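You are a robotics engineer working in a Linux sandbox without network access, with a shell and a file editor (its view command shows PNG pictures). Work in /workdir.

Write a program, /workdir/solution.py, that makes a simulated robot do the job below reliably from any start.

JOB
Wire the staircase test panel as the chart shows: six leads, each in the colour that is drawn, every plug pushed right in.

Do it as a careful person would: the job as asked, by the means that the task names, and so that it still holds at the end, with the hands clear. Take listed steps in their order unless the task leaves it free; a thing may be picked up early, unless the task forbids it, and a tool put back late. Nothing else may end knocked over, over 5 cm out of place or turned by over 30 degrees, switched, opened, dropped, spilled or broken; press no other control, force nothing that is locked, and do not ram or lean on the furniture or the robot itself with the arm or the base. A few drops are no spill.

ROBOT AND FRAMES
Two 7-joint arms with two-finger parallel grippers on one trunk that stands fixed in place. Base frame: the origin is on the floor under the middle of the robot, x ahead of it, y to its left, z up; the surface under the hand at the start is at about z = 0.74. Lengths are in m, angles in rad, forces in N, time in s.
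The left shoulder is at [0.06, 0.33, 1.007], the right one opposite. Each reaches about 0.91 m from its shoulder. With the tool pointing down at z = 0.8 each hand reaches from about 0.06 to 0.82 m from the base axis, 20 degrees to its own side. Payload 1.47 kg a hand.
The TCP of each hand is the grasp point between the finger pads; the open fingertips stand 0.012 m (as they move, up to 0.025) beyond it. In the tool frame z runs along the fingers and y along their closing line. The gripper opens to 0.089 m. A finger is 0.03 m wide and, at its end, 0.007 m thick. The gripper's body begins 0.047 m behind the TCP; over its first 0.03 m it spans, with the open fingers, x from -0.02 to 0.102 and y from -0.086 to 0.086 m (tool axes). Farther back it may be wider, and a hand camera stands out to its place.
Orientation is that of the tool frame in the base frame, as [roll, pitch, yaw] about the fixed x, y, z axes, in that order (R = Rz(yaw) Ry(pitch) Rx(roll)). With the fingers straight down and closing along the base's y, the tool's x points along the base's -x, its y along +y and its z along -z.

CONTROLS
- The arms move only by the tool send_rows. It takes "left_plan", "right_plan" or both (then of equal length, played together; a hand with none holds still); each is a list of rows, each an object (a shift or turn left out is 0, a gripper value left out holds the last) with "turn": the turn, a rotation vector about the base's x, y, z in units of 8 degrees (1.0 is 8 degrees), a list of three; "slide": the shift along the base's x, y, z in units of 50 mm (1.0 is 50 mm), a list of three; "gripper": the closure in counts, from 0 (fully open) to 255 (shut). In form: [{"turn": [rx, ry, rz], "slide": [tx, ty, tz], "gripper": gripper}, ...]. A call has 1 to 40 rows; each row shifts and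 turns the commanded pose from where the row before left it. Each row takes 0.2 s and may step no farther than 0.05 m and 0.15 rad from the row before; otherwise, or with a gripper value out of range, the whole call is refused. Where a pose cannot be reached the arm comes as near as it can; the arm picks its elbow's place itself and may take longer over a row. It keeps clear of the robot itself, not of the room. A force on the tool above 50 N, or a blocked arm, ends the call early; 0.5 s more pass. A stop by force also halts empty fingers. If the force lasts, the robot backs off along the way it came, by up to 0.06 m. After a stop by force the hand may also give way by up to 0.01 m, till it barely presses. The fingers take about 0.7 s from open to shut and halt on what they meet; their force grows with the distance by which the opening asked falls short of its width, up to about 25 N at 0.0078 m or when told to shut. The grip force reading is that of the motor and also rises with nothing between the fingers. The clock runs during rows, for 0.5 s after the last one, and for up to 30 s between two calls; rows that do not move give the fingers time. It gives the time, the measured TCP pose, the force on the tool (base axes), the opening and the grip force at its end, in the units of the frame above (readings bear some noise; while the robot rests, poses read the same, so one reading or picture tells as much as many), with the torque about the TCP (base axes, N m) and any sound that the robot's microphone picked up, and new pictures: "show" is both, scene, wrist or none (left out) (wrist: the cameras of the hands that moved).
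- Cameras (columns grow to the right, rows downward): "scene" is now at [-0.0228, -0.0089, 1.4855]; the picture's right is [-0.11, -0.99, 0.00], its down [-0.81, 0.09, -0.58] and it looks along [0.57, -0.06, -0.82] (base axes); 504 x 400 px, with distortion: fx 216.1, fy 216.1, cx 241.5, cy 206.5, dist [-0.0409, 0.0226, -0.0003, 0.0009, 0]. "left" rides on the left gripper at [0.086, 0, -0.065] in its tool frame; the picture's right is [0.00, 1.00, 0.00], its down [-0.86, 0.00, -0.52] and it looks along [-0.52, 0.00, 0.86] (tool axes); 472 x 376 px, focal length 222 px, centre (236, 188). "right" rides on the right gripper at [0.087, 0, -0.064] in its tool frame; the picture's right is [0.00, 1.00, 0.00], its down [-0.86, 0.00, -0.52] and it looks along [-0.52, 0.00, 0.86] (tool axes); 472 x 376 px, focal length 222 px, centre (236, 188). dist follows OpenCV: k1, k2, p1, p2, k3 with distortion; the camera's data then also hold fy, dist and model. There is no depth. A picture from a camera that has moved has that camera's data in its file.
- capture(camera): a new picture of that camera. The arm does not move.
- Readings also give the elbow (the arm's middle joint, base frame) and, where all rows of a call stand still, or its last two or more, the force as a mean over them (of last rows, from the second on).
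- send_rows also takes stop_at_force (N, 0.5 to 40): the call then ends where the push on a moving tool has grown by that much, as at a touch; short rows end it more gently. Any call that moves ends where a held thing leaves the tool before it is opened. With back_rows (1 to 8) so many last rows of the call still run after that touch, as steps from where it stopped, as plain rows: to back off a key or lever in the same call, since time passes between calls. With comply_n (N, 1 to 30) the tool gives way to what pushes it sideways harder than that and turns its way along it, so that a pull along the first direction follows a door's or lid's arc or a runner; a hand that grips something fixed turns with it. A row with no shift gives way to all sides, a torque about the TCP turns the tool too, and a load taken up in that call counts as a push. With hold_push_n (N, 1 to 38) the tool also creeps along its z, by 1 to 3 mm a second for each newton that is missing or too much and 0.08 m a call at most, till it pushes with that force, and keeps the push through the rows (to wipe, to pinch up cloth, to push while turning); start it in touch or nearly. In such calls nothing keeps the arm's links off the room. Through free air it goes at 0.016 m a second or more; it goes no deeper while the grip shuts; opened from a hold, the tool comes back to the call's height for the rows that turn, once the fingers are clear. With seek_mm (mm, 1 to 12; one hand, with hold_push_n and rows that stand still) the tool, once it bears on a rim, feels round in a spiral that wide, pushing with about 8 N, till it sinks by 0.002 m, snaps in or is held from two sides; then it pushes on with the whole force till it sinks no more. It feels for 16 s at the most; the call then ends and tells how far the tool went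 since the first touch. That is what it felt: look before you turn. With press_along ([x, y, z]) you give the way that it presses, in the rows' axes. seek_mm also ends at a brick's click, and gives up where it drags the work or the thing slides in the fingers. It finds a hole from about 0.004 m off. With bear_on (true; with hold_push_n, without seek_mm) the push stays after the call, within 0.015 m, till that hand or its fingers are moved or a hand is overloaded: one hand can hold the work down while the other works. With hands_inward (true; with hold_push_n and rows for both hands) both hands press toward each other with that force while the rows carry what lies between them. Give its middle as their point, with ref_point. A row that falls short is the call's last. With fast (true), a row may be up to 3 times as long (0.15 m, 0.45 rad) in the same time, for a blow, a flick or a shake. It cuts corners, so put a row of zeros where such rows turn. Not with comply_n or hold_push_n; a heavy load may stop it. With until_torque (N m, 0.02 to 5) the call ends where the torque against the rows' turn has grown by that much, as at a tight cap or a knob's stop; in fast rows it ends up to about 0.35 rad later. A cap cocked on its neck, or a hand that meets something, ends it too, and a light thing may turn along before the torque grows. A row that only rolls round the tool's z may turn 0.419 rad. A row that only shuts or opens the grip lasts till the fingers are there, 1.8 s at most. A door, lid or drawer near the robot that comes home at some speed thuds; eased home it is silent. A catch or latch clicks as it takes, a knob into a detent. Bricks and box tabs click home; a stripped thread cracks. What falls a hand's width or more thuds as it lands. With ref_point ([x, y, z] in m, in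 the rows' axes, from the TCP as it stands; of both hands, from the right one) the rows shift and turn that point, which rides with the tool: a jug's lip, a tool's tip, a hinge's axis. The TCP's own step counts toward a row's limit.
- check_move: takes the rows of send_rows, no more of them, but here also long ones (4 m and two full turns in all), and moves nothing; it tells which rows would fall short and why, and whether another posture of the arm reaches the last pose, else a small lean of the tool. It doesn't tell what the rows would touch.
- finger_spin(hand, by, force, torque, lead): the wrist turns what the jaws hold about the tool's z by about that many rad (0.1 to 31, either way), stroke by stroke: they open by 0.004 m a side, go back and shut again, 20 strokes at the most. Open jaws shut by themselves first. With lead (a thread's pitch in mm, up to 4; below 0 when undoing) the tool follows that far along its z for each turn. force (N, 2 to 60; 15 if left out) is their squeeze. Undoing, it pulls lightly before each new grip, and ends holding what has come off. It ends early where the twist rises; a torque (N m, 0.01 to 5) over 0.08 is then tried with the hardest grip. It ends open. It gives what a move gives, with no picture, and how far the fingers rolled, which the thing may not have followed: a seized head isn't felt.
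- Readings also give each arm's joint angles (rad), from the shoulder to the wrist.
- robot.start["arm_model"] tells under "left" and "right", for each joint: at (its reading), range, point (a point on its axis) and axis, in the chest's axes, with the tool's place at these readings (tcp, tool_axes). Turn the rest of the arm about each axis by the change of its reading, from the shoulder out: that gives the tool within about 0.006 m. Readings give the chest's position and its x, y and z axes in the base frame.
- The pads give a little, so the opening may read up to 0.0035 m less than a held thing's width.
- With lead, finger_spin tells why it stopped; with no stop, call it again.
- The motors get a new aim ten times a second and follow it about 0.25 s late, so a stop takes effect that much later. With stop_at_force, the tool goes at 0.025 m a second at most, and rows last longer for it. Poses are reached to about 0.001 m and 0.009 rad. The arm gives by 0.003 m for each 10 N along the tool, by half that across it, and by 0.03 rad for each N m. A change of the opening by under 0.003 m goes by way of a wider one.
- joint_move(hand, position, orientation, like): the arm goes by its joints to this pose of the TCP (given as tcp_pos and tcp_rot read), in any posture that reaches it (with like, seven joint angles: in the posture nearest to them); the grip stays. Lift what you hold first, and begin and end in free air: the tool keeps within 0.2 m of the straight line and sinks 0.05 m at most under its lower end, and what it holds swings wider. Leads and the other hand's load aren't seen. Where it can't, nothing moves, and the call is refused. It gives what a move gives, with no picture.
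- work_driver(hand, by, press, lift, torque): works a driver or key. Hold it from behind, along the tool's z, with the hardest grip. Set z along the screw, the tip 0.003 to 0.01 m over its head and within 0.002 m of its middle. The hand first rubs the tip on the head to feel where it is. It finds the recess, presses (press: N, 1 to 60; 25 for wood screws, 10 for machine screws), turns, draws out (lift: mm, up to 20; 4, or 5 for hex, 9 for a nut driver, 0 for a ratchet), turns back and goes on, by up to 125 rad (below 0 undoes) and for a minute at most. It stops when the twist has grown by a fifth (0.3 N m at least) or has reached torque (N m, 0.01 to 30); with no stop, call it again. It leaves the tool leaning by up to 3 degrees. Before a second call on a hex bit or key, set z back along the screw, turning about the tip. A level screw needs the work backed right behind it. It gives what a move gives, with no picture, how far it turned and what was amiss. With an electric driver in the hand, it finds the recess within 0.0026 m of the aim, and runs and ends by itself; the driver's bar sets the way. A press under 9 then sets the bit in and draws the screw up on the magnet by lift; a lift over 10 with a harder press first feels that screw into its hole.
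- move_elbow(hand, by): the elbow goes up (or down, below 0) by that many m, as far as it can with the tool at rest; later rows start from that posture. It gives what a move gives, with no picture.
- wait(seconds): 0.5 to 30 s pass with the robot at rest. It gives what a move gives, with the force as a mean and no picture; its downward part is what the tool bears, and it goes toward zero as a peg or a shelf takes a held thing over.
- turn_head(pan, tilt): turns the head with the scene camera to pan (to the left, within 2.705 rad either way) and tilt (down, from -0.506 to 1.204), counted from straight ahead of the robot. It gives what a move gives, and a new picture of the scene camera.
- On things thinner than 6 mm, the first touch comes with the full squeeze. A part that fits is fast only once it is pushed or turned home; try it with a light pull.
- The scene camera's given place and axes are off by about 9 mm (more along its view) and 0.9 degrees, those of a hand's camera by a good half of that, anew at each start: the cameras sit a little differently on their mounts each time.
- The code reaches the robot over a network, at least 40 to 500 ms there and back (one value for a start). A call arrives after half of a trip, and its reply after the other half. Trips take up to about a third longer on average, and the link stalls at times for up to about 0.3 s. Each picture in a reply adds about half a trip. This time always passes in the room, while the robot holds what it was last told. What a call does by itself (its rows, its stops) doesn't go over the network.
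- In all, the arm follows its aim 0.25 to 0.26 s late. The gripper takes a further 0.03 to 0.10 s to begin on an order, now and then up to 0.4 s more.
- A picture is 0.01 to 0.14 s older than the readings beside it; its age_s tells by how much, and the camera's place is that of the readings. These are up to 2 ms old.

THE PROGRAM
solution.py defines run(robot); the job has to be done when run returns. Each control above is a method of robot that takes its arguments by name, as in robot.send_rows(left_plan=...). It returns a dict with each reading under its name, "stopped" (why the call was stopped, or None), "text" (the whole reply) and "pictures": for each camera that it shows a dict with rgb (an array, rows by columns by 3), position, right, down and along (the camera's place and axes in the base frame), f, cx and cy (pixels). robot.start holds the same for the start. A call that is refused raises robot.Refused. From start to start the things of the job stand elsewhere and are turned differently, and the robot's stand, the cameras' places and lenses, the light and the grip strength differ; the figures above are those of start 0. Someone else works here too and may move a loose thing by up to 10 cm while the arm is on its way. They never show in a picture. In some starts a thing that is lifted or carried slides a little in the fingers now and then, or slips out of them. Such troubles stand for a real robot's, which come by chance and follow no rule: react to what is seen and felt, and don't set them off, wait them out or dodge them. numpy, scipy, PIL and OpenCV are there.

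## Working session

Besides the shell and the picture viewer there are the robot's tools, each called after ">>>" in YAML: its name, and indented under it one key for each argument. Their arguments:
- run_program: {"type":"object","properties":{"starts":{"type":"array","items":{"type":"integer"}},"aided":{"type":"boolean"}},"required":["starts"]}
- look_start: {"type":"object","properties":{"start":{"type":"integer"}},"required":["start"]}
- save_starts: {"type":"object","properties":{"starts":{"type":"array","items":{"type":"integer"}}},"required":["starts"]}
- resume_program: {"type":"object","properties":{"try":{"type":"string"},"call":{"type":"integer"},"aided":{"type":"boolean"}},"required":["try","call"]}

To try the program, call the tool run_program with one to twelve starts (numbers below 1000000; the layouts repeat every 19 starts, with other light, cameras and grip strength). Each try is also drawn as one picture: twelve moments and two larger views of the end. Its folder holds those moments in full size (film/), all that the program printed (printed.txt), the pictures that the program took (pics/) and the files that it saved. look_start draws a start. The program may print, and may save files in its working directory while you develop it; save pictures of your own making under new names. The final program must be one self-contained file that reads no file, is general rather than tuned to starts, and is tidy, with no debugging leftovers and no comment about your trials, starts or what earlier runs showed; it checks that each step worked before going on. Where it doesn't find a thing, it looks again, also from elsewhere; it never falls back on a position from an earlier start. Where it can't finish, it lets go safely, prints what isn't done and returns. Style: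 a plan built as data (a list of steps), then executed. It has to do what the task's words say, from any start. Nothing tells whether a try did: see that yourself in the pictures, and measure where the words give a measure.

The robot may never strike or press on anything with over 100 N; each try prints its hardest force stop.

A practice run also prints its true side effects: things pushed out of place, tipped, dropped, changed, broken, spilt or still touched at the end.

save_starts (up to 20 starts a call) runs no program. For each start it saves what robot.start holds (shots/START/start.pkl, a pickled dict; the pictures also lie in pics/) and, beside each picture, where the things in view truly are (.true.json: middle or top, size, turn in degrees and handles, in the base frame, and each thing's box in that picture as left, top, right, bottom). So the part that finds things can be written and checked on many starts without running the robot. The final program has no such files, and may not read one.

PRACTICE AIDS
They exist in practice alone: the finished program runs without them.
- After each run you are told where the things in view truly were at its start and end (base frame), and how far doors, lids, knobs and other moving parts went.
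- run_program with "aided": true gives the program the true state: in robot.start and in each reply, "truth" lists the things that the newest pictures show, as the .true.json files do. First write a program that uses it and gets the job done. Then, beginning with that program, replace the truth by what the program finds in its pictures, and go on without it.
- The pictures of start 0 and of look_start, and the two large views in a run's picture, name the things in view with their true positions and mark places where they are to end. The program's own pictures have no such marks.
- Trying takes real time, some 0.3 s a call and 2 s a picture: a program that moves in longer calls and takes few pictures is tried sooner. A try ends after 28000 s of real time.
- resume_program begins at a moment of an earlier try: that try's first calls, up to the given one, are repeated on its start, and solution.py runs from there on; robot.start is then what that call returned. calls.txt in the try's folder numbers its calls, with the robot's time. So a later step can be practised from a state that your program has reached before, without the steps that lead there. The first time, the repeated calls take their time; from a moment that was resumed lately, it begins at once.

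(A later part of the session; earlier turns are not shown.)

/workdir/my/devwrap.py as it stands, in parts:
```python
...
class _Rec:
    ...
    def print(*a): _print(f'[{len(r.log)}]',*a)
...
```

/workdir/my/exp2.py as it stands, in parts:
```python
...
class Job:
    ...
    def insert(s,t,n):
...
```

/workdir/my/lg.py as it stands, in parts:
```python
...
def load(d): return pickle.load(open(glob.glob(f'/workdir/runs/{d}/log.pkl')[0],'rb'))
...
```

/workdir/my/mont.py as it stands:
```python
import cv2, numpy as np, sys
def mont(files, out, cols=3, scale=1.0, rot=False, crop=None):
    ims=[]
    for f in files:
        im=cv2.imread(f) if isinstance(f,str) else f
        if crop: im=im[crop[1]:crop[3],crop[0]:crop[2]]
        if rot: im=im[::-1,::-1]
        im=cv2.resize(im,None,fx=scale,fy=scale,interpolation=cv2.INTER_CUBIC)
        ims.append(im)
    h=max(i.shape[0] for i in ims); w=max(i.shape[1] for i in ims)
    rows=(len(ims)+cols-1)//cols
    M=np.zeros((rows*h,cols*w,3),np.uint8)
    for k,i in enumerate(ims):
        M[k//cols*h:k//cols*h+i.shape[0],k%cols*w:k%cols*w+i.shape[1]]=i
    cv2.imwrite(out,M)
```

```bash
cd /workdir && ls && ls runs runs/006_start0 | head -40 && cat my/exp2.py && cat my/lg.py
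```

```text
my
pics
runs
shots
solution.py
src
start0
runs:
002_start1
003_start0
004_start0
005_start0
005_start1
005_start10
005_start11
005_start14
006_start0

runs/006_start0:
cal.pkl
calls.txt
film
film.png
log.pkl
pics
printed.txt
solution.py
SLANT=10.0
IN_GIVER=Plug(np.array([0.018,0,FINGERTIP-0.0057]),-X)
_u=turn(Y,SLANT)@Z
IN_TAKER=Plug(FINGERTIP*Z+0.000*_u,_u)
class Job:
    def __init__(s,robot):
        s.robot=robot; s.arms=Arms(robot)
    def survey(s):
        arms=s.arms; robot=s.robot
        planes=[Pose(np.array([0.5,0,ROUGH_FACE_LEVEL]),turn(Z,a)) for a in range(-45,46,3)]
        sc,panel=max((match_layout(View(p),planes,(0.25,0.4),0.003) for p in robot.start['pictures'].values()),key=lambda t:t[0])
        c=panel.place
        park={h:Pose(np.array([0.42,c[1]+SIDE[h]*0.33,1.02]),tool_axes(-SIDE[h]*140)) for h in HANDS}
        arms.move({'left':park['left']})
        S=[];V=[]
        for h in('right','left'):
            k=SIDE[h]
            for d,f,l in[(0.24,-k*130,-15),(0.22,-k*20,-45),(0.2,k*75,20)]:
                arms.move({h:viewpoint(c,d,f,l)},rest=1)
                v=arms.look(h); V.append((h,v.picture))
                sc,p=match_layout(v,[Pose(c,turn(Z,a)@panel.axes) for a in np.arange(-4,4.1,1)],(0.04,0.04),0.0015)
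                px=socket_pixels(v,p)
                if len(px)>3:S.append((h,v.picture,px))
            arms.white[h]=face_colour(View(V[-2][1]),panel)
            arms.move({h:viewpoint(np.array([c[0]-0.05,c[1]+k*0.29,0.758]),0.2,0,-25)})
        panel,m,mis=calibrate(S,panel)
        S=[(h,p,socket_pixels(View(p,m[h]),panel)) for h,p in V+[(h,robot.start['pictures'][h]) for h in HANDS]]
        s.panel,arms.mount,mis=calibrate([x for x in S if x[2]],panel); print(s.panel.place.round(4),mis)
        _pk.dump((s.panel.place,s.panel.axes,arms.mount,arms.white),open('cal.pkl','wb'))
    def pick(s,h,colour,at,wait={}):
        a=s.arms
        a.move({h:viewpoint(at,0.19,0,-10),**wait},openings={h:0.024},rest=1)
        v=a.look(h); P=lying_plugs(Evidence(v,colour),s.panel)
        for o in wait: a.look(o)
        p=min(P,key=lambda p:np.linalg.norm(p.centre-at)); print('plug',colour,((p.centre-at)*1e3).round(),round(bearing(-p.axis)),round(p.match,2))
        g=Pose.putting(IN_GIVER.centre,p.centre,tool_axes(bearing(-p.axis)))
        a.move({h:g.shifted(0.06*Z)},{h:g.shifted(0.02*Z)})
        a.settle(h,g.shifted(0.02*Z),0.0012)
        a.move({h:g},pace=0.006,stop_at_force=8)
        a.grip(h,0)
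        a.move({h:g.shifted(0.1*Z)},pace=0.03,rest=1); a.look(h)
    def give(s,h,at): return Pose.putting(IN_GIVER.centre,at,tool_axes(-SIDE[h]*90,-40))
    def take(s,h,at,lean=60): return Pose.putting(IN_TAKER.centre,at,tool_axes(SIDE[h]*90,lean))
    def hand(s,g,at):
        a=s.arms;t=OTHER[g]
        sh=np.array([0.06,SIDE[t]*0.33,1.007])
        while True:
            T=s.take(t,at); z=T.axes[:,2]; d=T.place-0.247*z-sh; ax=d@z
            if np.hypot(ax,np.linalg.norm(d-ax*z)-0.076)<0.62: break
            at=at+0.01*SIDE[t]*Y
        G=s.give(g,at)
        a.move({g:G,t:T.shifted(-0.05*z+0.035*Z)},openings={t:0.032},rest=1)
        a.look(g);a.look(t)
        T=T.shifted(a.pose(g).place-G.place)
        a.move({t:T},pace=0.02)
        a.grip(t,0); a.grip(g,0.03)
        a.move({g:G.shifted(-0.06*G.axes[:,2])},rest=1); a.look(g)
        return at
    def sock(s,n): return s.panel.outer([*SOCKETS[n],0])
    def insert(s,t,n):
        a=s.arms; S=s.sock(n); g=OTHER[t]
        at=lambda hgt: s.take(t,S+(PIN_END+hgt)*Z,SLANT)
        a.move({t:at(0.025),g:s.give(g,S+SIDE[g]*0.17*Y+0.12*Z)},pace=0.03,rest=1)
        a.look(t);a.look(g)
        a.move({t:at(0.004)},pace=0.015); a.settle(t,at(0.004))
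        a.move({t:at(-0.007)},pace=0.002,stop_at_force=5)
        dep=lambda: round((at(0).place-a.pose(t).place)[2]*1e3,1)
        d1=dep()
        if d1<3:
            a.send({t:[{}]*10},hold_push_n=10,seek_mm=5,press_along=[0,0,-1]); print('seek',a.readings['text'].split('\n')[-1][:200]); a.aim[t]=a.pose(t)
        a.move({t:a.pose(t).shifted(-0.025*Z)},pace=0.003,stop_at_force=20); d2=dep()
        a.send({t:[{}]*10},hold_push_n=25,press_along=[0,0,-1],comply_n=3); d3=dep(); print(n,'depth',d1,d2,d3,a.force(t))
        a.aim[t]=a.pose(t)
        a.grip(t,0.026); a.look(t)
        a.move({t:at(0.0).shifted(-0.1*at(0).axes[:,2])},pace=0.03,rest=1); a.look(t)
    def lead(s,g,colour,p1,p2,n1,n2,drape):
        a=s.arms;t=OTHER[g];k=SIDE[g]; drape=np.array([*drape,0.])
        p1,p2=(s.panel.outer([x-0.464,y+0.105,-0.0335]) for x,y in(p1,p2))
        H=np.array([p2[0]+0.03,p2[1]+k*0.03,0.925])
        W=np.array([min(H[0],0.5),np.clip(H[1]-k*0.2,-0.15,0.15),0.98])
        a.move({g:Pose(np.array([p1[0],p1[1],0.98]),tool_axes(0,-10)),t:s.take(t,W,50)})
        s.pick(g,colour,p1)
        H=s.hand(g,H)
        W=np.array([H[0]+0.02,k*min(k*H[1],k*p2[1]-0.115),0.91])
        a.move({t:s.take(t,W,50)})
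        s.pick(g,colour,p2,{t:s.take(t,W,50)})
        S1,S2=s.sock(n1),s.sock(n2)
        up=lambda p,z: np.array([p[0],p[1],z])
        a.move({t:s.take(t,up(W,1.02)-k*0.05*Y,40),g:s.give(g,up(W,1.02)+k*0.14*Y)},
               {t:s.take(t,up(S1,1.02),30),g:s.give(g,up(S1,1.02)+k*0.19*Y)},
               {t:s.take(t,up(S1,0.92),SLANT),g:s.give(g,up(S1,1.0)+k*0.19*Y)},pace=0.035)
        s.insert(t,n1)
        a.move({t:s.take(t,up(S1,1.0)-k*0.05*Y,50),g:s.give(g,up(S1,0.98)+k*0.17*Y)})
        s.hand(g,up(S2,0.97)+0.03*drape+k*0.05*Y)
        M=(S1+S2)/2
        a.move({g:s.give(g,up(S2,1.0)+k*0.22*Y)},{t:s.take(t,up(M,0.92)+0.09*drape,25)},{t:s.take(t,up(S2,0.89),SLANT)},pace=0.03)
        s.insert(t,n2)
        a.move({t:viewpoint(s.panel.place,0.3,SIDE[t]*60,-25),g:s.give(g,up(s.panel.place,1.0)+k*0.3*Y)},rest=1); a.look(t)
def run(robot):
    j=Job(robot); j.survey()
    j.lead('left','yellow',(0.448,0.098),(0.393,0.132),'UP 1','DOWN 1',(1,0))
    j.lead('right','black',(0.394,-0.31),(0.449,-0.344),'N','LAMP N',(-1,0))
import pickle,glob,sys,numpy as np,cv2
sys.path.insert(0,'/workdir/my')
from mont import mont
np.set_printoptions(precision=4,suppress=True,linewidth=170)
def load(d): return pickle.load(open(glob.glob(f'/workdir/runs/{d}/log.pkl')[0],'rb'))
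def pics(log): return [(i+1,c,p,e) for i,e in enumerate(log) for c,p in e[2].get('pictures',{}).items()]
def bgr(p): return np.ascontiguousarray(p['rgb'][...,::-1])
def lab(im,t): 
    im=im.copy(); cv2.putText(im,t,(3,14),0,0.5,(0,0,0),3);cv2.putText(im,t,(3,14),0,0.5,(0,255,0),1); return im
```

```bash
cd /workdir && cat src/a_head.py src/e_arms.py my/devwrap.py
```

```text
"""Wire the staircase test panel as its chart shows.

The hand cameras are calibrated on the panel's sockets and the chart is read. Each lead is then
worked with both hands: the nearer hand (the giver) lifts a plug off the mat and passes it to the
other (the taker), which holds it from behind and pushes it into its socket. The plan is a list of
steps; when a step does not work out, the rest of the plan is made anew from the state of the leads.
"""
import itertools
from dataclasses import dataclass, field

import cv2
import numpy as np
from scipy.optimize import least_squares
from scipy.spatial.transform import Rotation

HANDS = ("left", "right")
SIDE = {"left": 1.0, "right": -1.0}
OTHER = {"left": "right", "right": "left"}
X, Y, Z = np.eye(3)

# The panel, in its own frame: origin in the middle of its face, x to the back, y to the left.
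SOCKETS = {
    "N": (-0.070, 0.140), "E": (-0.070, 0.090), "BELL": (-0.070, 0.035), "L": (-0.020, 0.140),
    "FUSE IN": (0.045, 0.140), "FUSE OUT": (0.045, 0.090),
    "DOWN C": (-0.005, 0.055), "DOWN 1": (0.045, 0.010), "DOWN 2": (-0.005, 0.010),
    "UP C": (-0.005, -0.140), "UP 1": (0.045, -0.095), "UP 2": (-0.005, -0.095),
    "LAMP N": (-0.070, -0.030), "LAMP L": (-0.070, -0.140),
}
LAYOUT = np.array([(x, y, 0.0) for x, y in SOCKETS.values()])
SOCKET_RADIUS = 0.0083
PANEL_HALF = np.array([0.100, 0.170])
PANEL_HEIGHT = 0.0395
ROUGH_FACE_LEVEL = 0.79

# A plug, measured along its axis from the middle of its body.
BODY_RADIUS, BODY_HALF = 0.006, 0.015
PIN_RADIUS, PIN_END = 0.002, 0.032
SLEEVE_END = -0.026

# The gripper, in the tool frame.
FULL_OPENING = 0.089
FINGERTIP = 0.0238
CAMERA = np.array([0.086, 0.0, -0.065])
CAMERA_TILT = 31.0


class Mishap(Exception):
    """A step did not work out."""


# ---------------------------------------------------------------- geometry

def unit(v):
    return v / np.maximum(np.linalg.norm(v, axis=-1, keepdims=True), 1e-9)


def turn(axis, degrees):
    return Rotation.from_rotvec(np.radians(degrees) * axis).as_matrix()


def bearing(v):
    return float(np.degrees(np.arctan2(v[1], v[0])))


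def tool_axes(facing, lean=0.0):
    """The tool pointing down with its camera toward the bearing `facing`, the wrist leaning
    toward the camera's side by `lean` degrees."""
    return turn(Z, facing) @ turn(Y, lean) @ np.diag([1.0, -1.0, -1.0])


@dataclass
class Pose:
    place: np.ndarray
    axes: np.ndarray

    @classmethod
    def putting(cls, point, at, axes):
        """The pose with these axes whose own `point` lies at `at`."""
        return cls(at - axes @ point, axes)

    def outer(self, points):
        return np.asarray(points) @ self.axes.T + self.place

    def inner(self, points):
        return (np.asarray(points) - self.place) @ self.axes

    def shifted(self, by):
        return Pose(self.place + by, self.axes)


# ---------------------------------------------------------------- the arms

class Arms:
    """Moves the hands to poses and keeps their newest readings."""

    def __init__(self, robot):
        self.robot = robot
        self.readings = dict(robot.start)
        self.aim = {hand: self.pose(hand) for hand in HANDS}
        self.mount = {hand: np.zeros(6) for hand in HANDS}
        self.white = {hand: np.ones(3) for hand in HANDS}

    def pose(self, hand):
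        return Pose(np.array(self.readings[f"{hand}_tcp_pos"]),
                    Rotation.from_euler("xyz", self.readings[f"{hand}_tcp_rot"]).as_matrix())

    def opening(self, hand):
        return self.readings[f"{hand}_grip_width"]

    def force(self, hand):
        return np.array(self.readings[f"{hand}_force"])

    def send(self, rows, **options):
        """Play rows for one hand or both. Gives the reason if they were stopped."""
        for first in range(0, len(next(iter(rows.values()))), 40):
            plans = {f"{hand}_plan": plan[first:first + 40] for hand, plan in rows.items()}
            self.readings.update(self.robot.send_rows(**plans, **options))
            if self.readings["stopped"]:
                break
        stopped = self.readings["stopped"]
        for hand in rows:
            pose, aim = self.pose(hand), self.aim[hand]
            twist = Rotation.from_matrix(pose.axes @ aim.axes.T).magnitude()
            if stopped or np.linalg.norm(pose.place - aim.place) > 0.003 or twist > 0.015:
                self.aim[hand] = pose
        return stopped

    def move(self, *legs, pace=0.045, openings=None, rest=0, **options):
        """Go through the legs, each a pose for one hand or both, by `pace` a row."""
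        rows = {hand: [] for leg in legs for hand in leg}
        for leg in legs:
            ways = {hand: (goal.place - self.aim[hand].place,
                           Rotation.from_matrix(goal.axes @ self.aim[hand].axes.T).as_rotvec())
                    for hand, goal in leg.items()}
            count = int(max(max(np.linalg.norm(slide) / pace, np.linalg.norm(twist) / 0.14)
                            for slide, twist in ways.values())) + 1
            for hand in rows:
                slide, twist = ways.get(hand, np.zeros((2, 3)))
                rows[hand] += [{"slide": (slide / count / 0.05).tolist(),
                                "turn": (np.degrees(twist) / count / 8).tolist()} for _ in range(count)]
            self.aim.update(leg)
        for hand, opening in (openings or {}).items():
            rows[hand][0]["gripper"] = self.closure(opening)
        return self.send({hand: plan + [{}] * rest for hand, plan in rows.items()}, **options)

    def settle(self, hand, goal, within=0.0005, **options):
        """Take up what a move in free air fell short by."""
        for _ in range(3):
            pose, aim = self.pose(hand), self.aim[hand]
            twist = goal.axes @ pose.axes.T
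            if np.linalg.norm(goal.place - pose.place) < within and Rotation.from_matrix(twist).magnitude() < 0.01:
                break
            self.aim[hand] = pose
            self.move({hand: goal}, **options)

    @staticmethod
    def closure(opening):
        return int(round(255 * (1 - opening / FULL_OPENING)))

    def grip(self, hand, opening):
        self.send({hand: [{"gripper": self.closure(opening)}]})

    def look(self, hand):
        reply = self.robot.capture(camera=hand)
        self.readings.update(reply)
        return View(reply["pictures"][hand], self.mount[hand], self.white[hand])


def viewpoint(target, distance, facing, lean):
    """The pose of a hand whose camera looks at the target from this distance."""
    axes = tool_axes(facing, lean)
    along = axes @ turn(Y, -CAMERA_TILT) @ Z
    return Pose.putting(CAMERA, target - distance * along, axes)


# ---- dev harness
import pickle as _pk, time as _tm, traceback as _tb
class _Rec:
    def __init__(s,r): s._r=r; s.log=[]; s.start=r.start; s.Refused=r.Refused
    def __getattr__(s,n):
        f=getattr(s._r,n)
        def g(**k):
            st=[x.name for x in _tb.extract_stack()[:-1]]
            st=st[st.index('run')+2:] if 'run' in st else st
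            rep=f(**k); s.log.append((n,k,rep,st)); return rep
        return g
_run=run
_print=print
def run(robot):
    global print
    r=_Rec(robot); t=_tm.time()
    def print(*a): _print(f'[{len(r.log)}]',*a)
    try: _run(r)
    finally:
        _pk.dump((robot.start,r.log),open('log.pkl','wb')); _print('real',round(_tm.time()-t),'cpu',round(_tm.process_time()))
```

```bash
cd /workdir && cat src/b_panel.py src/c_chart.py src/d_plug.py
```

```text
# ---------------------------------------------------------------- pictures

class View:
    """A picture and its camera; `mount` corrects the camera's given place and axes."""

    def __init__(self, picture, mount=np.zeros(6), white=np.ones(3)):
        self.picture = picture
        self.white = white
        given = Pose(np.array(picture["position"]),
                     np.array([picture[name] for name in ("right", "down", "along")]).T)
        self.pose = Pose(given.outer(mount[:3]), given.axes @ Rotation.from_rotvec(mount[3:]).as_matrix())
        self.focal = np.array([picture["f"], picture.get("fy", picture["f"])])
        self.centre = np.array([picture["cx"], picture["cy"]]) - 0.5

    @property
    def rgb(self):
        return (self.picture["rgb"] / self.white).astype(np.float32)

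    def project(self, points):
        local = self.pose.inner(points)
        flat = local[..., :2] / np.maximum(local[..., 2:], 1e-4)
        if "dist" in self.picture:
            k1, k2, _, _, k3 = self.picture["dist"]
            r2 = np.minimum((flat ** 2).sum(-1, keepdims=True), 2.5)
            flat = flat * (1 + k1 * r2 + k2 * r2 ** 2 + k3 * r2 ** 3)
        return flat * self.focal + self.centre

    def on_level(self, pixels, level):
        """Where the rays of these pixels of a hand camera meet a level plane."""
        flat = (np.asarray(pixels) - self.centre) / self.focal
        rays = np.concatenate([flat, np.ones_like(flat[..., :1])], -1) @ self.pose.axes.T
        return self.pose.place + rays * (level - self.pose.place[2]) / np.minimum(rays[..., 2:], -1e-3)

    def sample(self, image, points, outside=np.nan):
        """The values of an image at a two-dimensional array of points."""
        pixels = np.clip(self.project(points), -10, 5000).astype(np.float32)
        return cv2.remap(image, pixels, None, cv2.INTER_LINEAR, borderValue=(outside,) * 4)


def disc(radius):
    span = np.arange(-int(radius), int(radius) + 1)
    return (np.hypot(*np.meshgrid(span, span)) <= radius).astype(np.uint8)


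def match_layout(view, planes, reach, cell):
    """Find the pattern of the sockets as spots on one of the planes, within `reach` of its origin.
    Gives how well it matches and the pattern's pose."""
    span = np.ceil(np.asarray(reach) / cell).astype(int)
    margin = np.ceil(PANEL_HALF / cell).astype(int)
    xs, ys = (np.arange(-n, n + 1) * cell for n in span + margin)
    grid = xs[:, None, None] * X + ys[None, :, None] * Y
    palest = view.rgb.min(-1)
    best = (-1.0, None)
    for plane in planes:
        flat = view.sample(palest, plane.outer(grid), 0.0)
        paper = cv2.morphologyEx(flat, cv2.MORPH_CLOSE, np.ones((int(0.03 / cell) | 1,) * 2, np.uint8))
        ink = (paper - flat) / (paper + 30)
        spots = cv2.GaussianBlur(ink, (0, 0), 0.004 / cell) - cv2.GaussianBlur(ink, (0, 0), 0.012 / cell)
        spots = np.sqrt(np.maximum(spots, 0))
        corners = np.rint(LAYOUT[:, :2] / cell).astype(int) + margin
        total = sum(spots[i:i + 2 * span[0] + 1, j:j + 2 * span[1] + 1] for i, j in corners) / len(corners)
        if total.max() > best[0]:
            offset = (np.array(np.unravel_index(total.argmax(), total.shape)) - span) * cell
            best = (float(total.max()), Pose(plane.outer([*offset, 0.0]), plane.axes))
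    return best


def socket_centre(view, grey, guess):
    """The middle of the dark disc of a socket near `guess`, or None if its rim is not in plain view."""
    angles = np.linspace(0, 2 * np.pi, 40, endpoint=False)
    spokes = np.stack([np.cos(angles), np.sin(angles), 0 * angles], -1)
    radii = np.arange(0.0045, 0.0135, 0.0002)
    centre = guess
    for slack in (0.002, 0.0008, 0.0004):
        profiles = view.sample(grey, centre + spokes[:, None] * radii[:, None])
        if np.isnan(profiles).any():
            return None
        dark, light = np.median(profiles[:, :8]), np.median(profiles[:, -8:])
        level = (dark + light) / 2
        rising = (profiles[:, :-1] < level) & (profiles[:, 1:] >= level)
        rows = np.flatnonzero(rising.any(1))
        if dark > 0.8 * light or len(rows) < 24:
            return None
        first = rising[rows].argmax(1)
        before, after = profiles[rows, first], profiles[rows, first + 1]
        excess = radii[first] + 0.0002 * (level - before) / (after - before) - SOCKET_RADIUS
        terms = np.c_[spokes[rows, :2], np.ones(len(rows))]
        weights = np.ones(len(rows))
        for _ in range(6):
            fit = np.linalg.lstsq(terms * weights[:, None], excess * weights, rcond=None)[0]
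            weights = 1 / (1 + ((terms @ fit - excess) / slack) ** 2)
        centre = centre + [fit[0], fit[1], 0.0]
    return centre if (weights > 0.5).sum() >= 29 and abs(fit[2]) < 0.0007 else None


def socket_pixels(view, panel):
    """The pixels of the sockets in plain view, by their index in the layout."""
    grey = view.rgb.mean(-1)
    centres = [socket_centre(view, grey, guess) for guess in panel.outer(LAYOUT)]
    return {i: view.project(centre) for i, centre in enumerate(centres) if centre is not None}


def calibrate(sightings, panel):
    """Fit the panel's pose and both cameras' mounts to sightings (hand, picture, socket pixels).
    Gives these and the typical misfit in pixels."""
    def unpack(v):
        return Pose(v[:3], turn(Z, np.degrees(v[3]))), dict(zip(HANDS, v[4:].reshape(2, 6)))

    def misfit(v):
        pose, mounts = unpack(v)
        parts = [View(picture, mounts[hand]).project(pose.outer(LAYOUT[list(pixels)])) - list(pixels.values())
                 for hand, picture, pixels in sightings]
        return np.r_[np.concatenate(parts).ravel(), 15 * v[4:]]

    start = np.r_[panel.place, np.radians(bearing(panel.axes[:, 0])), np.zeros(12)]
    fit = least_squares(misfit, least_squares(misfit, start).x, loss="soft_l1", f_scale=0.2)
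    return *unpack(fit.x), float(np.median(np.abs(fit.fun)))


def face_colour(view, panel):
    """The tint of the panel's white face in this view."""
    xs, ys = (np.linspace(-0.9, 0.9, 30) * half for half in PANEL_HALF)
    colours = view.sample(view.rgb, panel.outer(xs[:, None, None] * X + ys[None, :, None] * Y))
    colour = np.nanpercentile(colours.reshape(-1, 3), 60, axis=0)
    return colour / colour.mean()


# ---------------------------------------------------------------- colours and the chart

def ramp(value, low, high):
    return np.clip((value - low) / (high - low), 0, 1)


def likeness(rgb, colour):
    """From 0 to 1, how much each pixel looks like this colour."""
    red, green, blue = np.moveaxis(rgb, -1, 0)
    top = rgb.max(-1) + 8
    if colour == "red":
        return ramp((red - green) / top, 0.25, 0.6) * ramp((green - blue) / top, 0.2, 0.08)
    if colour == "yellow":
        return ramp((np.minimum(red, green) - blue) / top, 0.2, 0.5) * ramp(green / top, 0.45, 0.6)
    if colour == "blue":
        return ramp((blue - red) / top, 0.05, 0.5) * ramp((blue - green) / top, 0.1, 0.3)
    return ramp(rgb.mean(-1), 135, 95) * ramp((red - blue) / top, 0.3, 0.15) * ramp((blue - red) / top, 0.45, 0.3)


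COLOURS = ("red", "yellow", "blue", "black")


def chart_picture(view, panel, cell):
    """The chart behind the panel, seen square on, and the pixels of its sockets; None if not found."""
    planes = [Pose(panel.outer([back, 0, 0.1]), panel.axes @ turn(Z, yaw) @ turn(Y, -slope))
              for back in np.arange(0.16, 0.4, 0.015) for slope in (65, 75, 85) for yaw in (-8, 0, 8)]
    match, chart = match_layout(view, planes, (0.1, 0.15), 0.003)
    if match < 0.35:
        return None
    half = np.ceil((PANEL_HALF + 0.01) / cell)
    xs, ys = (np.arange(-n, n + 1) * cell for n in half)
    flat = view.sample(view.rgb, chart.outer(xs[:, None, None] * X + ys[None, :, None] * Y), 0.0)
    flat *= 200 / np.percentile(flat.reshape(-1, 3), 60, axis=0)
    depth = cv2.distanceTransform((flat.min(-1) < 130).astype(np.uint8), cv2.DIST_L2, 5)
    depth = cv2.GaussianBlur(depth, (0, 0), 0.002 / cell)
    near = int(0.012 / cell)
    dots = []
    for corner in np.rint(LAYOUT[:, :2] / cell + half - near).astype(int):
        patch = depth[corner[0]:corner[0] + 2 * near + 1, corner[1]:corner[1] + 2 * near + 1]
        if patch.max() * cell < 0.003:
            return None
        dots.append(corner + np.unravel_index(patch.argmax(), patch.shape))
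    return flat, np.array(dots)


def read_chart(view, panel):
    """The leads that the chart draws, each as (colour, socket, socket)."""
    cell = 0.001
    found = chart_picture(view, panel, cell)
    if found is None:
        return []
    flat, dots = found
    along = np.linspace(0, 1, 80)[None, :, None]
    bulges = np.linspace(-0.3, 0.3, 121)[:, None, None] * 4 * along * (1 - along)
    arcs = []
    for colour in COLOURS:
        filled = cv2.blur(likeness(flat, colour), (7, 7))[dots[:, 0], dots[:, 1]] > 0.5
        ink = 200 - flat.max(-1) if colour == "black" else np.ptp(flat, axis=-1)
        ink = cv2.dilate(ink, np.ones((3, 3), np.uint8))
        for a, b in itertools.combinations(np.flatnonzero(filled), 2):
            chord = dots[b] - dots[a]
            curves = dots[a] + along * chord + bulges * [-chord[1], chord[0]]
            drawn = cv2.remap(ink, curves[..., ::-1].astype(np.float32), None, cv2.INTER_LINEAR)
            arcs.append((np.percentile(drawn, 8, axis=1).max() / ink[tuple(dots[a])], colour, a, b))
    names, used, wiring = list(SOCKETS), set(), []
    for strength, colour, a, b in sorted(arcs, reverse=True):
        if strength > 0.2 and not used & {a, b}:
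            used |= {a, b}
            wiring.append((colour, names[a], names[b]))
    return wiring


# ---------------------------------------------------------------- finding plugs

@dataclass
class Plug:
    """The middle of a plug's body and the way its pin points; or arrays of them."""
    centre: np.ndarray
    axis: np.ndarray
    match: float = 0.0

    def point(self, along):
        return self.centre + along * self.axis

    def within(self, pose):
        return Plug(pose.inner(self.centre), self.axis @ pose.axes, self.match)

    def out_of(self, pose):
        return Plug(pose.outer(self.centre), self.axis @ pose.axes.T, self.match)


def outline_table():
    """Points of a plug's outline: (along, across, depth on the rim, outward along, outward across)."""
    rows = [(along, side * radius, 0, 0, side) for side in (-1, 1)
            for along, radius in [(a, BODY_RADIUS) for a in np.linspace(-0.012, 0.013, 7)]
            + [(-0.020, 0.003), (-0.024, 0.0025)]]
    for end, acrosses in ((1, (-0.0045, -0.003, -0.0025, 0, 0.0025, 0.003, 0.0045)), (-1, (-0.0048, 0.0048) * 2)):
        rows += [(end * BODY_HALF, a, end * np.sqrt(BODY_RADIUS ** 2 - a ** 2), end, 0) for a in acrosses]
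    return np.array(rows)


OUTLINE = outline_table()
PIN_STATIONS = PIN_END + np.array([-0.011, -0.008, -0.005, -0.0025, 0.002])


class Evidence:
    """What a view shows of plugs of one colour."""

    def __init__(self, view, colour):
        self.view = view
        rgb = view.rgb
        self.like = likeness(rgb, colour)
        self.strength = -1.6 * np.log(rgb[..., 0] + 12) if colour == "black" else self.like
        self.shade = np.log(rgb + 25)

    def match(self, plugs, spreads):
        """For each plug of an array, how well its outline lies on edges `spreads` pixels wide."""
        view = self.view
        centre, axis = plugs.centre[:, None], plugs.axis[:, None]
        ray = centre - view.pose.place
        pixel = np.linalg.norm(ray, axis=-1, keepdims=True) / view.focal[0]
        across = unit(np.cross(ray, axis))
        ahead = unit(np.cross(across, ray))
        rim = np.cross(across, axis) * np.sign((ray * axis).sum(-1, keepdims=True))
        a, b, c, d, e = OUTLINE.T[:, :, None]
        points, outward = centre + a * axis + b * across + c * rim, (d * ahead + e * across) * pixel
        body = 0
        for spread in spreads:
            inside, outside = points - spread * outward, points + spread * outward
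            step = np.nan_to_num(view.sample(self.strength, inside) - view.sample(self.strength, outside))
            body = body + np.clip(step, -0.3, 1) * np.sqrt(view.sample(self.like, inside, 0.0))
        pin = centre + PIN_STATIONS[:, None] * axis
        beside = [view.sample(self.shade, pin + side * (PIN_RADIUS + 1.3 * pixel) * across, 0.0) for side in (-1, 1)]
        on = [view.sample(self.shade, pin + side * 0.6 * PIN_RADIUS * across, 0.0) for side in (-1, 0, 1)]
        contrast = np.min([np.mean([np.abs(o - s).max(-1) for o in on], 0) for s in beside], 0)
        return 0.8 * body.mean(1) / len(spreads) + 0.2 * np.tanh(3 * contrast) @ [0.2, 0.2, 0.3, 0.3, -0.3]


def fit_plug(evidence, guess, reach, swing, pull=0.0):
    """The plug that matches all the evidence best. Its middle may go by combinations of the rows
    of `reach`, its axis by those of `swing`; `pull` is the price of going that far from the guess."""
    reach, swing = np.reshape(reach, (-1, 3)), np.reshape(swing, (-1, 3))
    count = len(reach) + len(swing)

    def plugs(v):
        return Plug(guess.centre + v[..., :len(reach)] @ reach, unit(guess.axis + v[..., len(reach):] @ swing))

    random = np.random.default_rng(0)
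    pool = random.normal(size=(1500, count)) * random.uniform(0, 0.8, size=(1500, 1))
    for size in 0.3 * 0.7 ** np.arange(9):
        spreads = (1.5, 3.0) if size > 0.15 else (0.8, 2.0)
        match = np.mean([item.match(plugs(pool), spreads) for item in evidence], 0)
        order = np.argsort(pull * np.linalg.norm(pool, axis=1) - match)[:20]
        best = pool[order]
        pool = np.r_[best, np.repeat(best, 15, 0) + size * random.normal(size=(300, count))]
    found = plugs(best[0])
    found.match = float(match[order[0]])
    return found


def resting_level(panel, place):
    """The height of the surface under a place: the panel's face or the mat."""
    return panel.place[2] - (0 if (np.abs(panel.inner(place)[:2]) < PANEL_HALF).all() else PANEL_HEIGHT)


def lying_plugs(evidence, panel):
    """The plugs that lie on the mat or the panel, the clearest first."""
    view = evidence.view
    bulk = cv2.GaussianBlur(evidence.like, (0, 0), 3.5)
    peaks = ((bulk > 0.55) & (bulk >= cv2.dilate(bulk, disc(7)) - 0.002)).astype(np.uint8)
    pixels = cv2.connectedComponentsWithStats(peaks)[3][1:]
    yaws, alongs, acrosses = (g.reshape(-1, 1) for g in np.meshgrid(
        np.radians(np.arange(0, 360, 12)), np.linspace(-0.012, 0.012, 9), np.linspace(-0.003, 0.003, 5)))
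    axes = np.cos(yaws) * X + np.sin(yaws) * Y
    found = []
    for pixel in pixels:
        level = resting_level(panel, view.on_level(pixel, panel.place[2] + BODY_RADIUS))
        place = view.on_level(pixel, level + BODY_RADIUS)
        if (np.abs(panel.inner(place)[:2]) > WORK_HALF).any():
            continue
        trials = Plug(place + alongs * axes + acrosses * np.cross(Z, axes), axes)
        match = evidence.match(trials, (1.5, 3.0))
        if match.max() > 0.25:
            guess = Plug(trials.centre[match.argmax()], axes[match.argmax()])
            found.append(fit_plug([evidence], guess, [0.003 * X, 0.003 * Y], 0.2 * np.cross(Z, guess.axis)))
    plugs = []
    for plug in sorted(found, key=lambda plug: -plug.match):
        if plug.match > PLAIN_MATCH and all(np.linalg.norm(plug.centre - other.centre) > 0.012 for other in plugs):
            plugs.append(plug)
    return plugs


WORK_HALF = np.array([0.125, 0.41])
PLAIN_MATCH = 0.6
```

```bash
cd /workdir && cat > my/show.py <<'E'
import sys; sys.path.insert(0,'/workdir/my')
from lg import *
st,log=load(sys.argv[1])
a=int(sys.argv[2]) if len(sys.argv)>2 else 1; b=int(sys.argv[3]) if len(sys.argv)>3 else len(log)
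for i,(n,k,r,s) in enumerate(log,1):
    if not a<=i<=b: continue
    if n=='capture': 
        t=[x for x in r.get('truth',[]) if 'panel' in str(x.get('name','')) and 'chart' not in str(x.get('name',''))]
        print(i,'cap',k['camera'],[ (x.get('middle') or x.get('top'), x.get('turn')) for x in t][:1]); continue
    hs=[h for h in('left','right') if h+'_plan' in k or k.get('hand')==h]
    print(i,'/'.join(s[:-1])[-22:],' '.join(f"{h[0]}{np.round(r[h+'_tcp_pos'],3).tolist()} F{np.round(r[h+'_force']).astype(int).tolist()} w{r[h+'_grip_width']*1e3:.1f}".replace(', ',',') for h in hs),str(r['stopped'] or '')[:40], r.get('sound') or '')
E
python3 my/show.py 006_start0 18 90; python3 -c "
import sys; sys.path.insert(0,'my')
from lg import *
st,log=load('006_start0'); print(log[40][2].keys()); print([e[2]['truth'][:2] for e in log if e[0]=='capture'][3])"
```

```text
18 cap left []
19 lead/pick/move l[0.432,0.098,0.797] F[0,0,0] w23.8  
20 lead/pick/settle/move l[0.436,0.098,0.796] F[0,1,0] w23.8  
21 lead/pick/move l[0.436,0.098,0.78] F[-1,1,1] w23.8 stopped in row 4 (left hand): the force  
22 lead/pick/grip l[0.436,0.098,0.78] F[0,0,1] w12.2  
23 lead/pick/move l[0.436,0.096,0.876] F[0,0,0] w12.2  
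24 cap left []
25 lead/hand/move l[0.426,0.187,0.927] F[0,-1,0] w12.2 r[0.428,0.096,0.997] F[0,0,0] w32.2  
26 cap left []
27 cap right []
28 lead/hand/move r[0.428,0.14,0.938] F[0,0,1] w32.2  
29 lead/hand/grip r[0.427,0.14,0.938] F[-3,-1,0] w11.8  
30 lead/hand/grip l[0.426,0.187,0.926] F[0,0,0] w30.2  
31 lead/hand/move l[0.426,0.224,0.973] F[0,1,0] w30.2  
32 cap left []
33 lead/move r[0.447,-0.004,0.927] F[0,0,-1] w11.8  
34 lead/pick/move l[0.392,0.131,0.856] F[0,0,1] w24.1 r[0.447,-0.004,0.927] F[0,-1,0] w11.8  
35 cap left []
36 cap right []
37 lead/pick/move l[0.381,0.145,0.795] F[0,0,1] w24.1  
38 lead/pick/settle/move l[0.38,0.145,0.796] F[-1,0,0] w24.1  
39 lead/pick/move l[0.378,0.145,0.778] F[0,0,-1] w24.1  
40 lead/pick/grip l[0.378,0.145,0.777] F[0,0,0] w11.9  
41 lead/pick/move l[0.38,0.146,0.877] F[0,0,0] w11.9  
42 cap left []
43 lead/move l[0.511,0.015,1.004] F[0,0,-1] w11.9 r[0.514,-0.207,0.943] F[1,1,0] w11.8  
44 lead/insert/move l[0.511,-0.005,0.916] F[0,0,0] w11.9 r[0.513,-0.204,0.873] F[0,2,-1] w11.8  
45 cap right []
46 cap left []
47 lead/insert/move r[0.511,-0.203,0.851] F[0,0,-1] w11.8  
48 ead/insert/settle/move r[0.513,-0.205,0.852] F[-1,1,0] w11.8  
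49 ead/insert/settle/move r[0.512,-0.204,0.851] F[0,0,0] w11.8  
50 ead/insert/settle/move r[0.513,-0.205,0.851] F[0,0,0] w11.8  
51 lead/insert/move r[0.512,-0.204,0.845] F[0,0,-2] w11.8 stopped in row 6 (right hand): the force 
52 lead/insert r[0.511,-0.2,0.837] F[-1,-6,8] w11.8  
53 lead/insert/move r[0.511,-0.198,0.826] F[1,-3,1] w11.8 stopped in row 8 (right hand): the force 
54 lead/insert r[0.511,-0.198,0.826] F[-2,-3,25] w11.8  
55 lead/insert/grip r[0.511,-0.198,0.826] F[0,0,0] w26.1  
56 cap right []
57 lead/insert/move r[0.509,-0.224,0.931] F[0,0,0] w26.1  
58 cap right []
59 lead/move l[0.51,-0.004,0.985] F[0,0,-1] w11.9 r[0.513,-0.265,1.015] F[-1,-1,0] w26.1  
60 lead/hand/move l[0.543,-0.021,0.971] F[-1,0,0] w11.9 r[0.544,-0.11,1.044] F[0,0,0] w31.7  
61 cap left []
62 cap right []
63 lead/hand/move r[0.543,-0.07,0.98] F[1,0,0] w31.7  
64 lead/hand/grip r[0.543,-0.07,0.981] F[-1,0,1] w12.2  
65 lead/hand/grip l[0.542,-0.021,0.972] F[-1,0,0] w30.2  
66 lead/hand/move l[0.542,0.019,1.017] F[0,0,-1] w30.2  
67 cap left []
68 lead/move l[0.512,0.15,1.004] F[1,1,0] w30.2 r[0.512,-0.096,0.915] F[0,0,0] w12.2  
69 lead/insert/move l[0.513,0.099,0.914] F[0,0,1] w30.2 r[0.513,-0.1,0.871] F[1,-1,0] w12.2  
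70 cap right []
71 cap left []
72 lead/insert/move r[0.513,-0.1,0.858] F[-2,-1,14] w12.2  
73 ead/insert/settle/move r[0.512,-0.1,0.854] F[-5,-4,19] w12.2  
74 ead/insert/settle/move r[0.513,-0.102,0.847] F[0,-7,11] w12.2  
75 ead/insert/settle/move r[0.513,-0.098,0.848] F[1,-3,7] w12.2  
76 lead/insert/move r[0.513,-0.097,0.848] F[0,-1,2] w12.2 stopped in row 4 (right hand): the force 
77 lead/insert r[0.514,-0.1,0.842] F[-1,1,2] w12.2 stopped in row 10 (right hand): it sank  
78 lead/insert/move r[0.517,-0.103,0.83] F[-1,-1,2] w12.2 stopped in row 9 (right hand): the force 
79 lead/insert r[0.516,-0.102,0.83] F[-1,-3,24] w12.2  
80 lead/insert/grip r[0.516,-0.102,0.83] F[0,0,2] w25.8  
81 cap right []
82 lead/insert/move r[0.51,-0.118,0.932] F[0,0,1] w25.8  
83 cap right []
84 lead/move l[0.469,0.218,1.003] F[0,-1,-1] w30.2 r[0.457,-0.088,0.995] F[0,-1,0] w25.8  
85 cap right []
86 lead/move l[0.483,-0.133,0.996] F[0,0,0] w30.2 r[0.398,-0.309,0.982] F[0,0,0] w25.8  
87 lead/pick/move r[0.391,-0.307,0.855] F[0,0,-1] w23.7  
88 cap right []
dict_keys(['stopped', 'text', 'time_s', 'left_tcp_pos', 'left_tcp_rot', 'left_force', 'left_wrist_torque', 'left_grip_width', 'left_gripper_force', 'left_joint angles', 'left_elbow', 'right_tcp_pos', 'right_tcp_rot', 'right_force', 'right_wrist_torque', 'right_grip_width', 'right_gripper_force', 'right_joint angles', 'right_elbow', "left joints allow a turn about the tool's z of", 'chest position', 'chest axes', 'head pan, tilt', 'truth', 'pictures'])
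[{'name': 'red test lead', 'centre': [0.538, 0.25, 0.754], 'corners': [[0.42, 0.264, 0.758], [0.62, 0.232, 0.754], [0.62, 0.26, 0.754], [0.42, 0.264, 0.758]], 'top_z': 0.758}, {'name': 'red plug', 'centre': [0.393, 0.264, 0.758], 'size': [0.012, 0.012, 0.057], 'yaw': -90.0, 'tilt': 90, 'foot_top_z': [0.752, 0.764]}]
```

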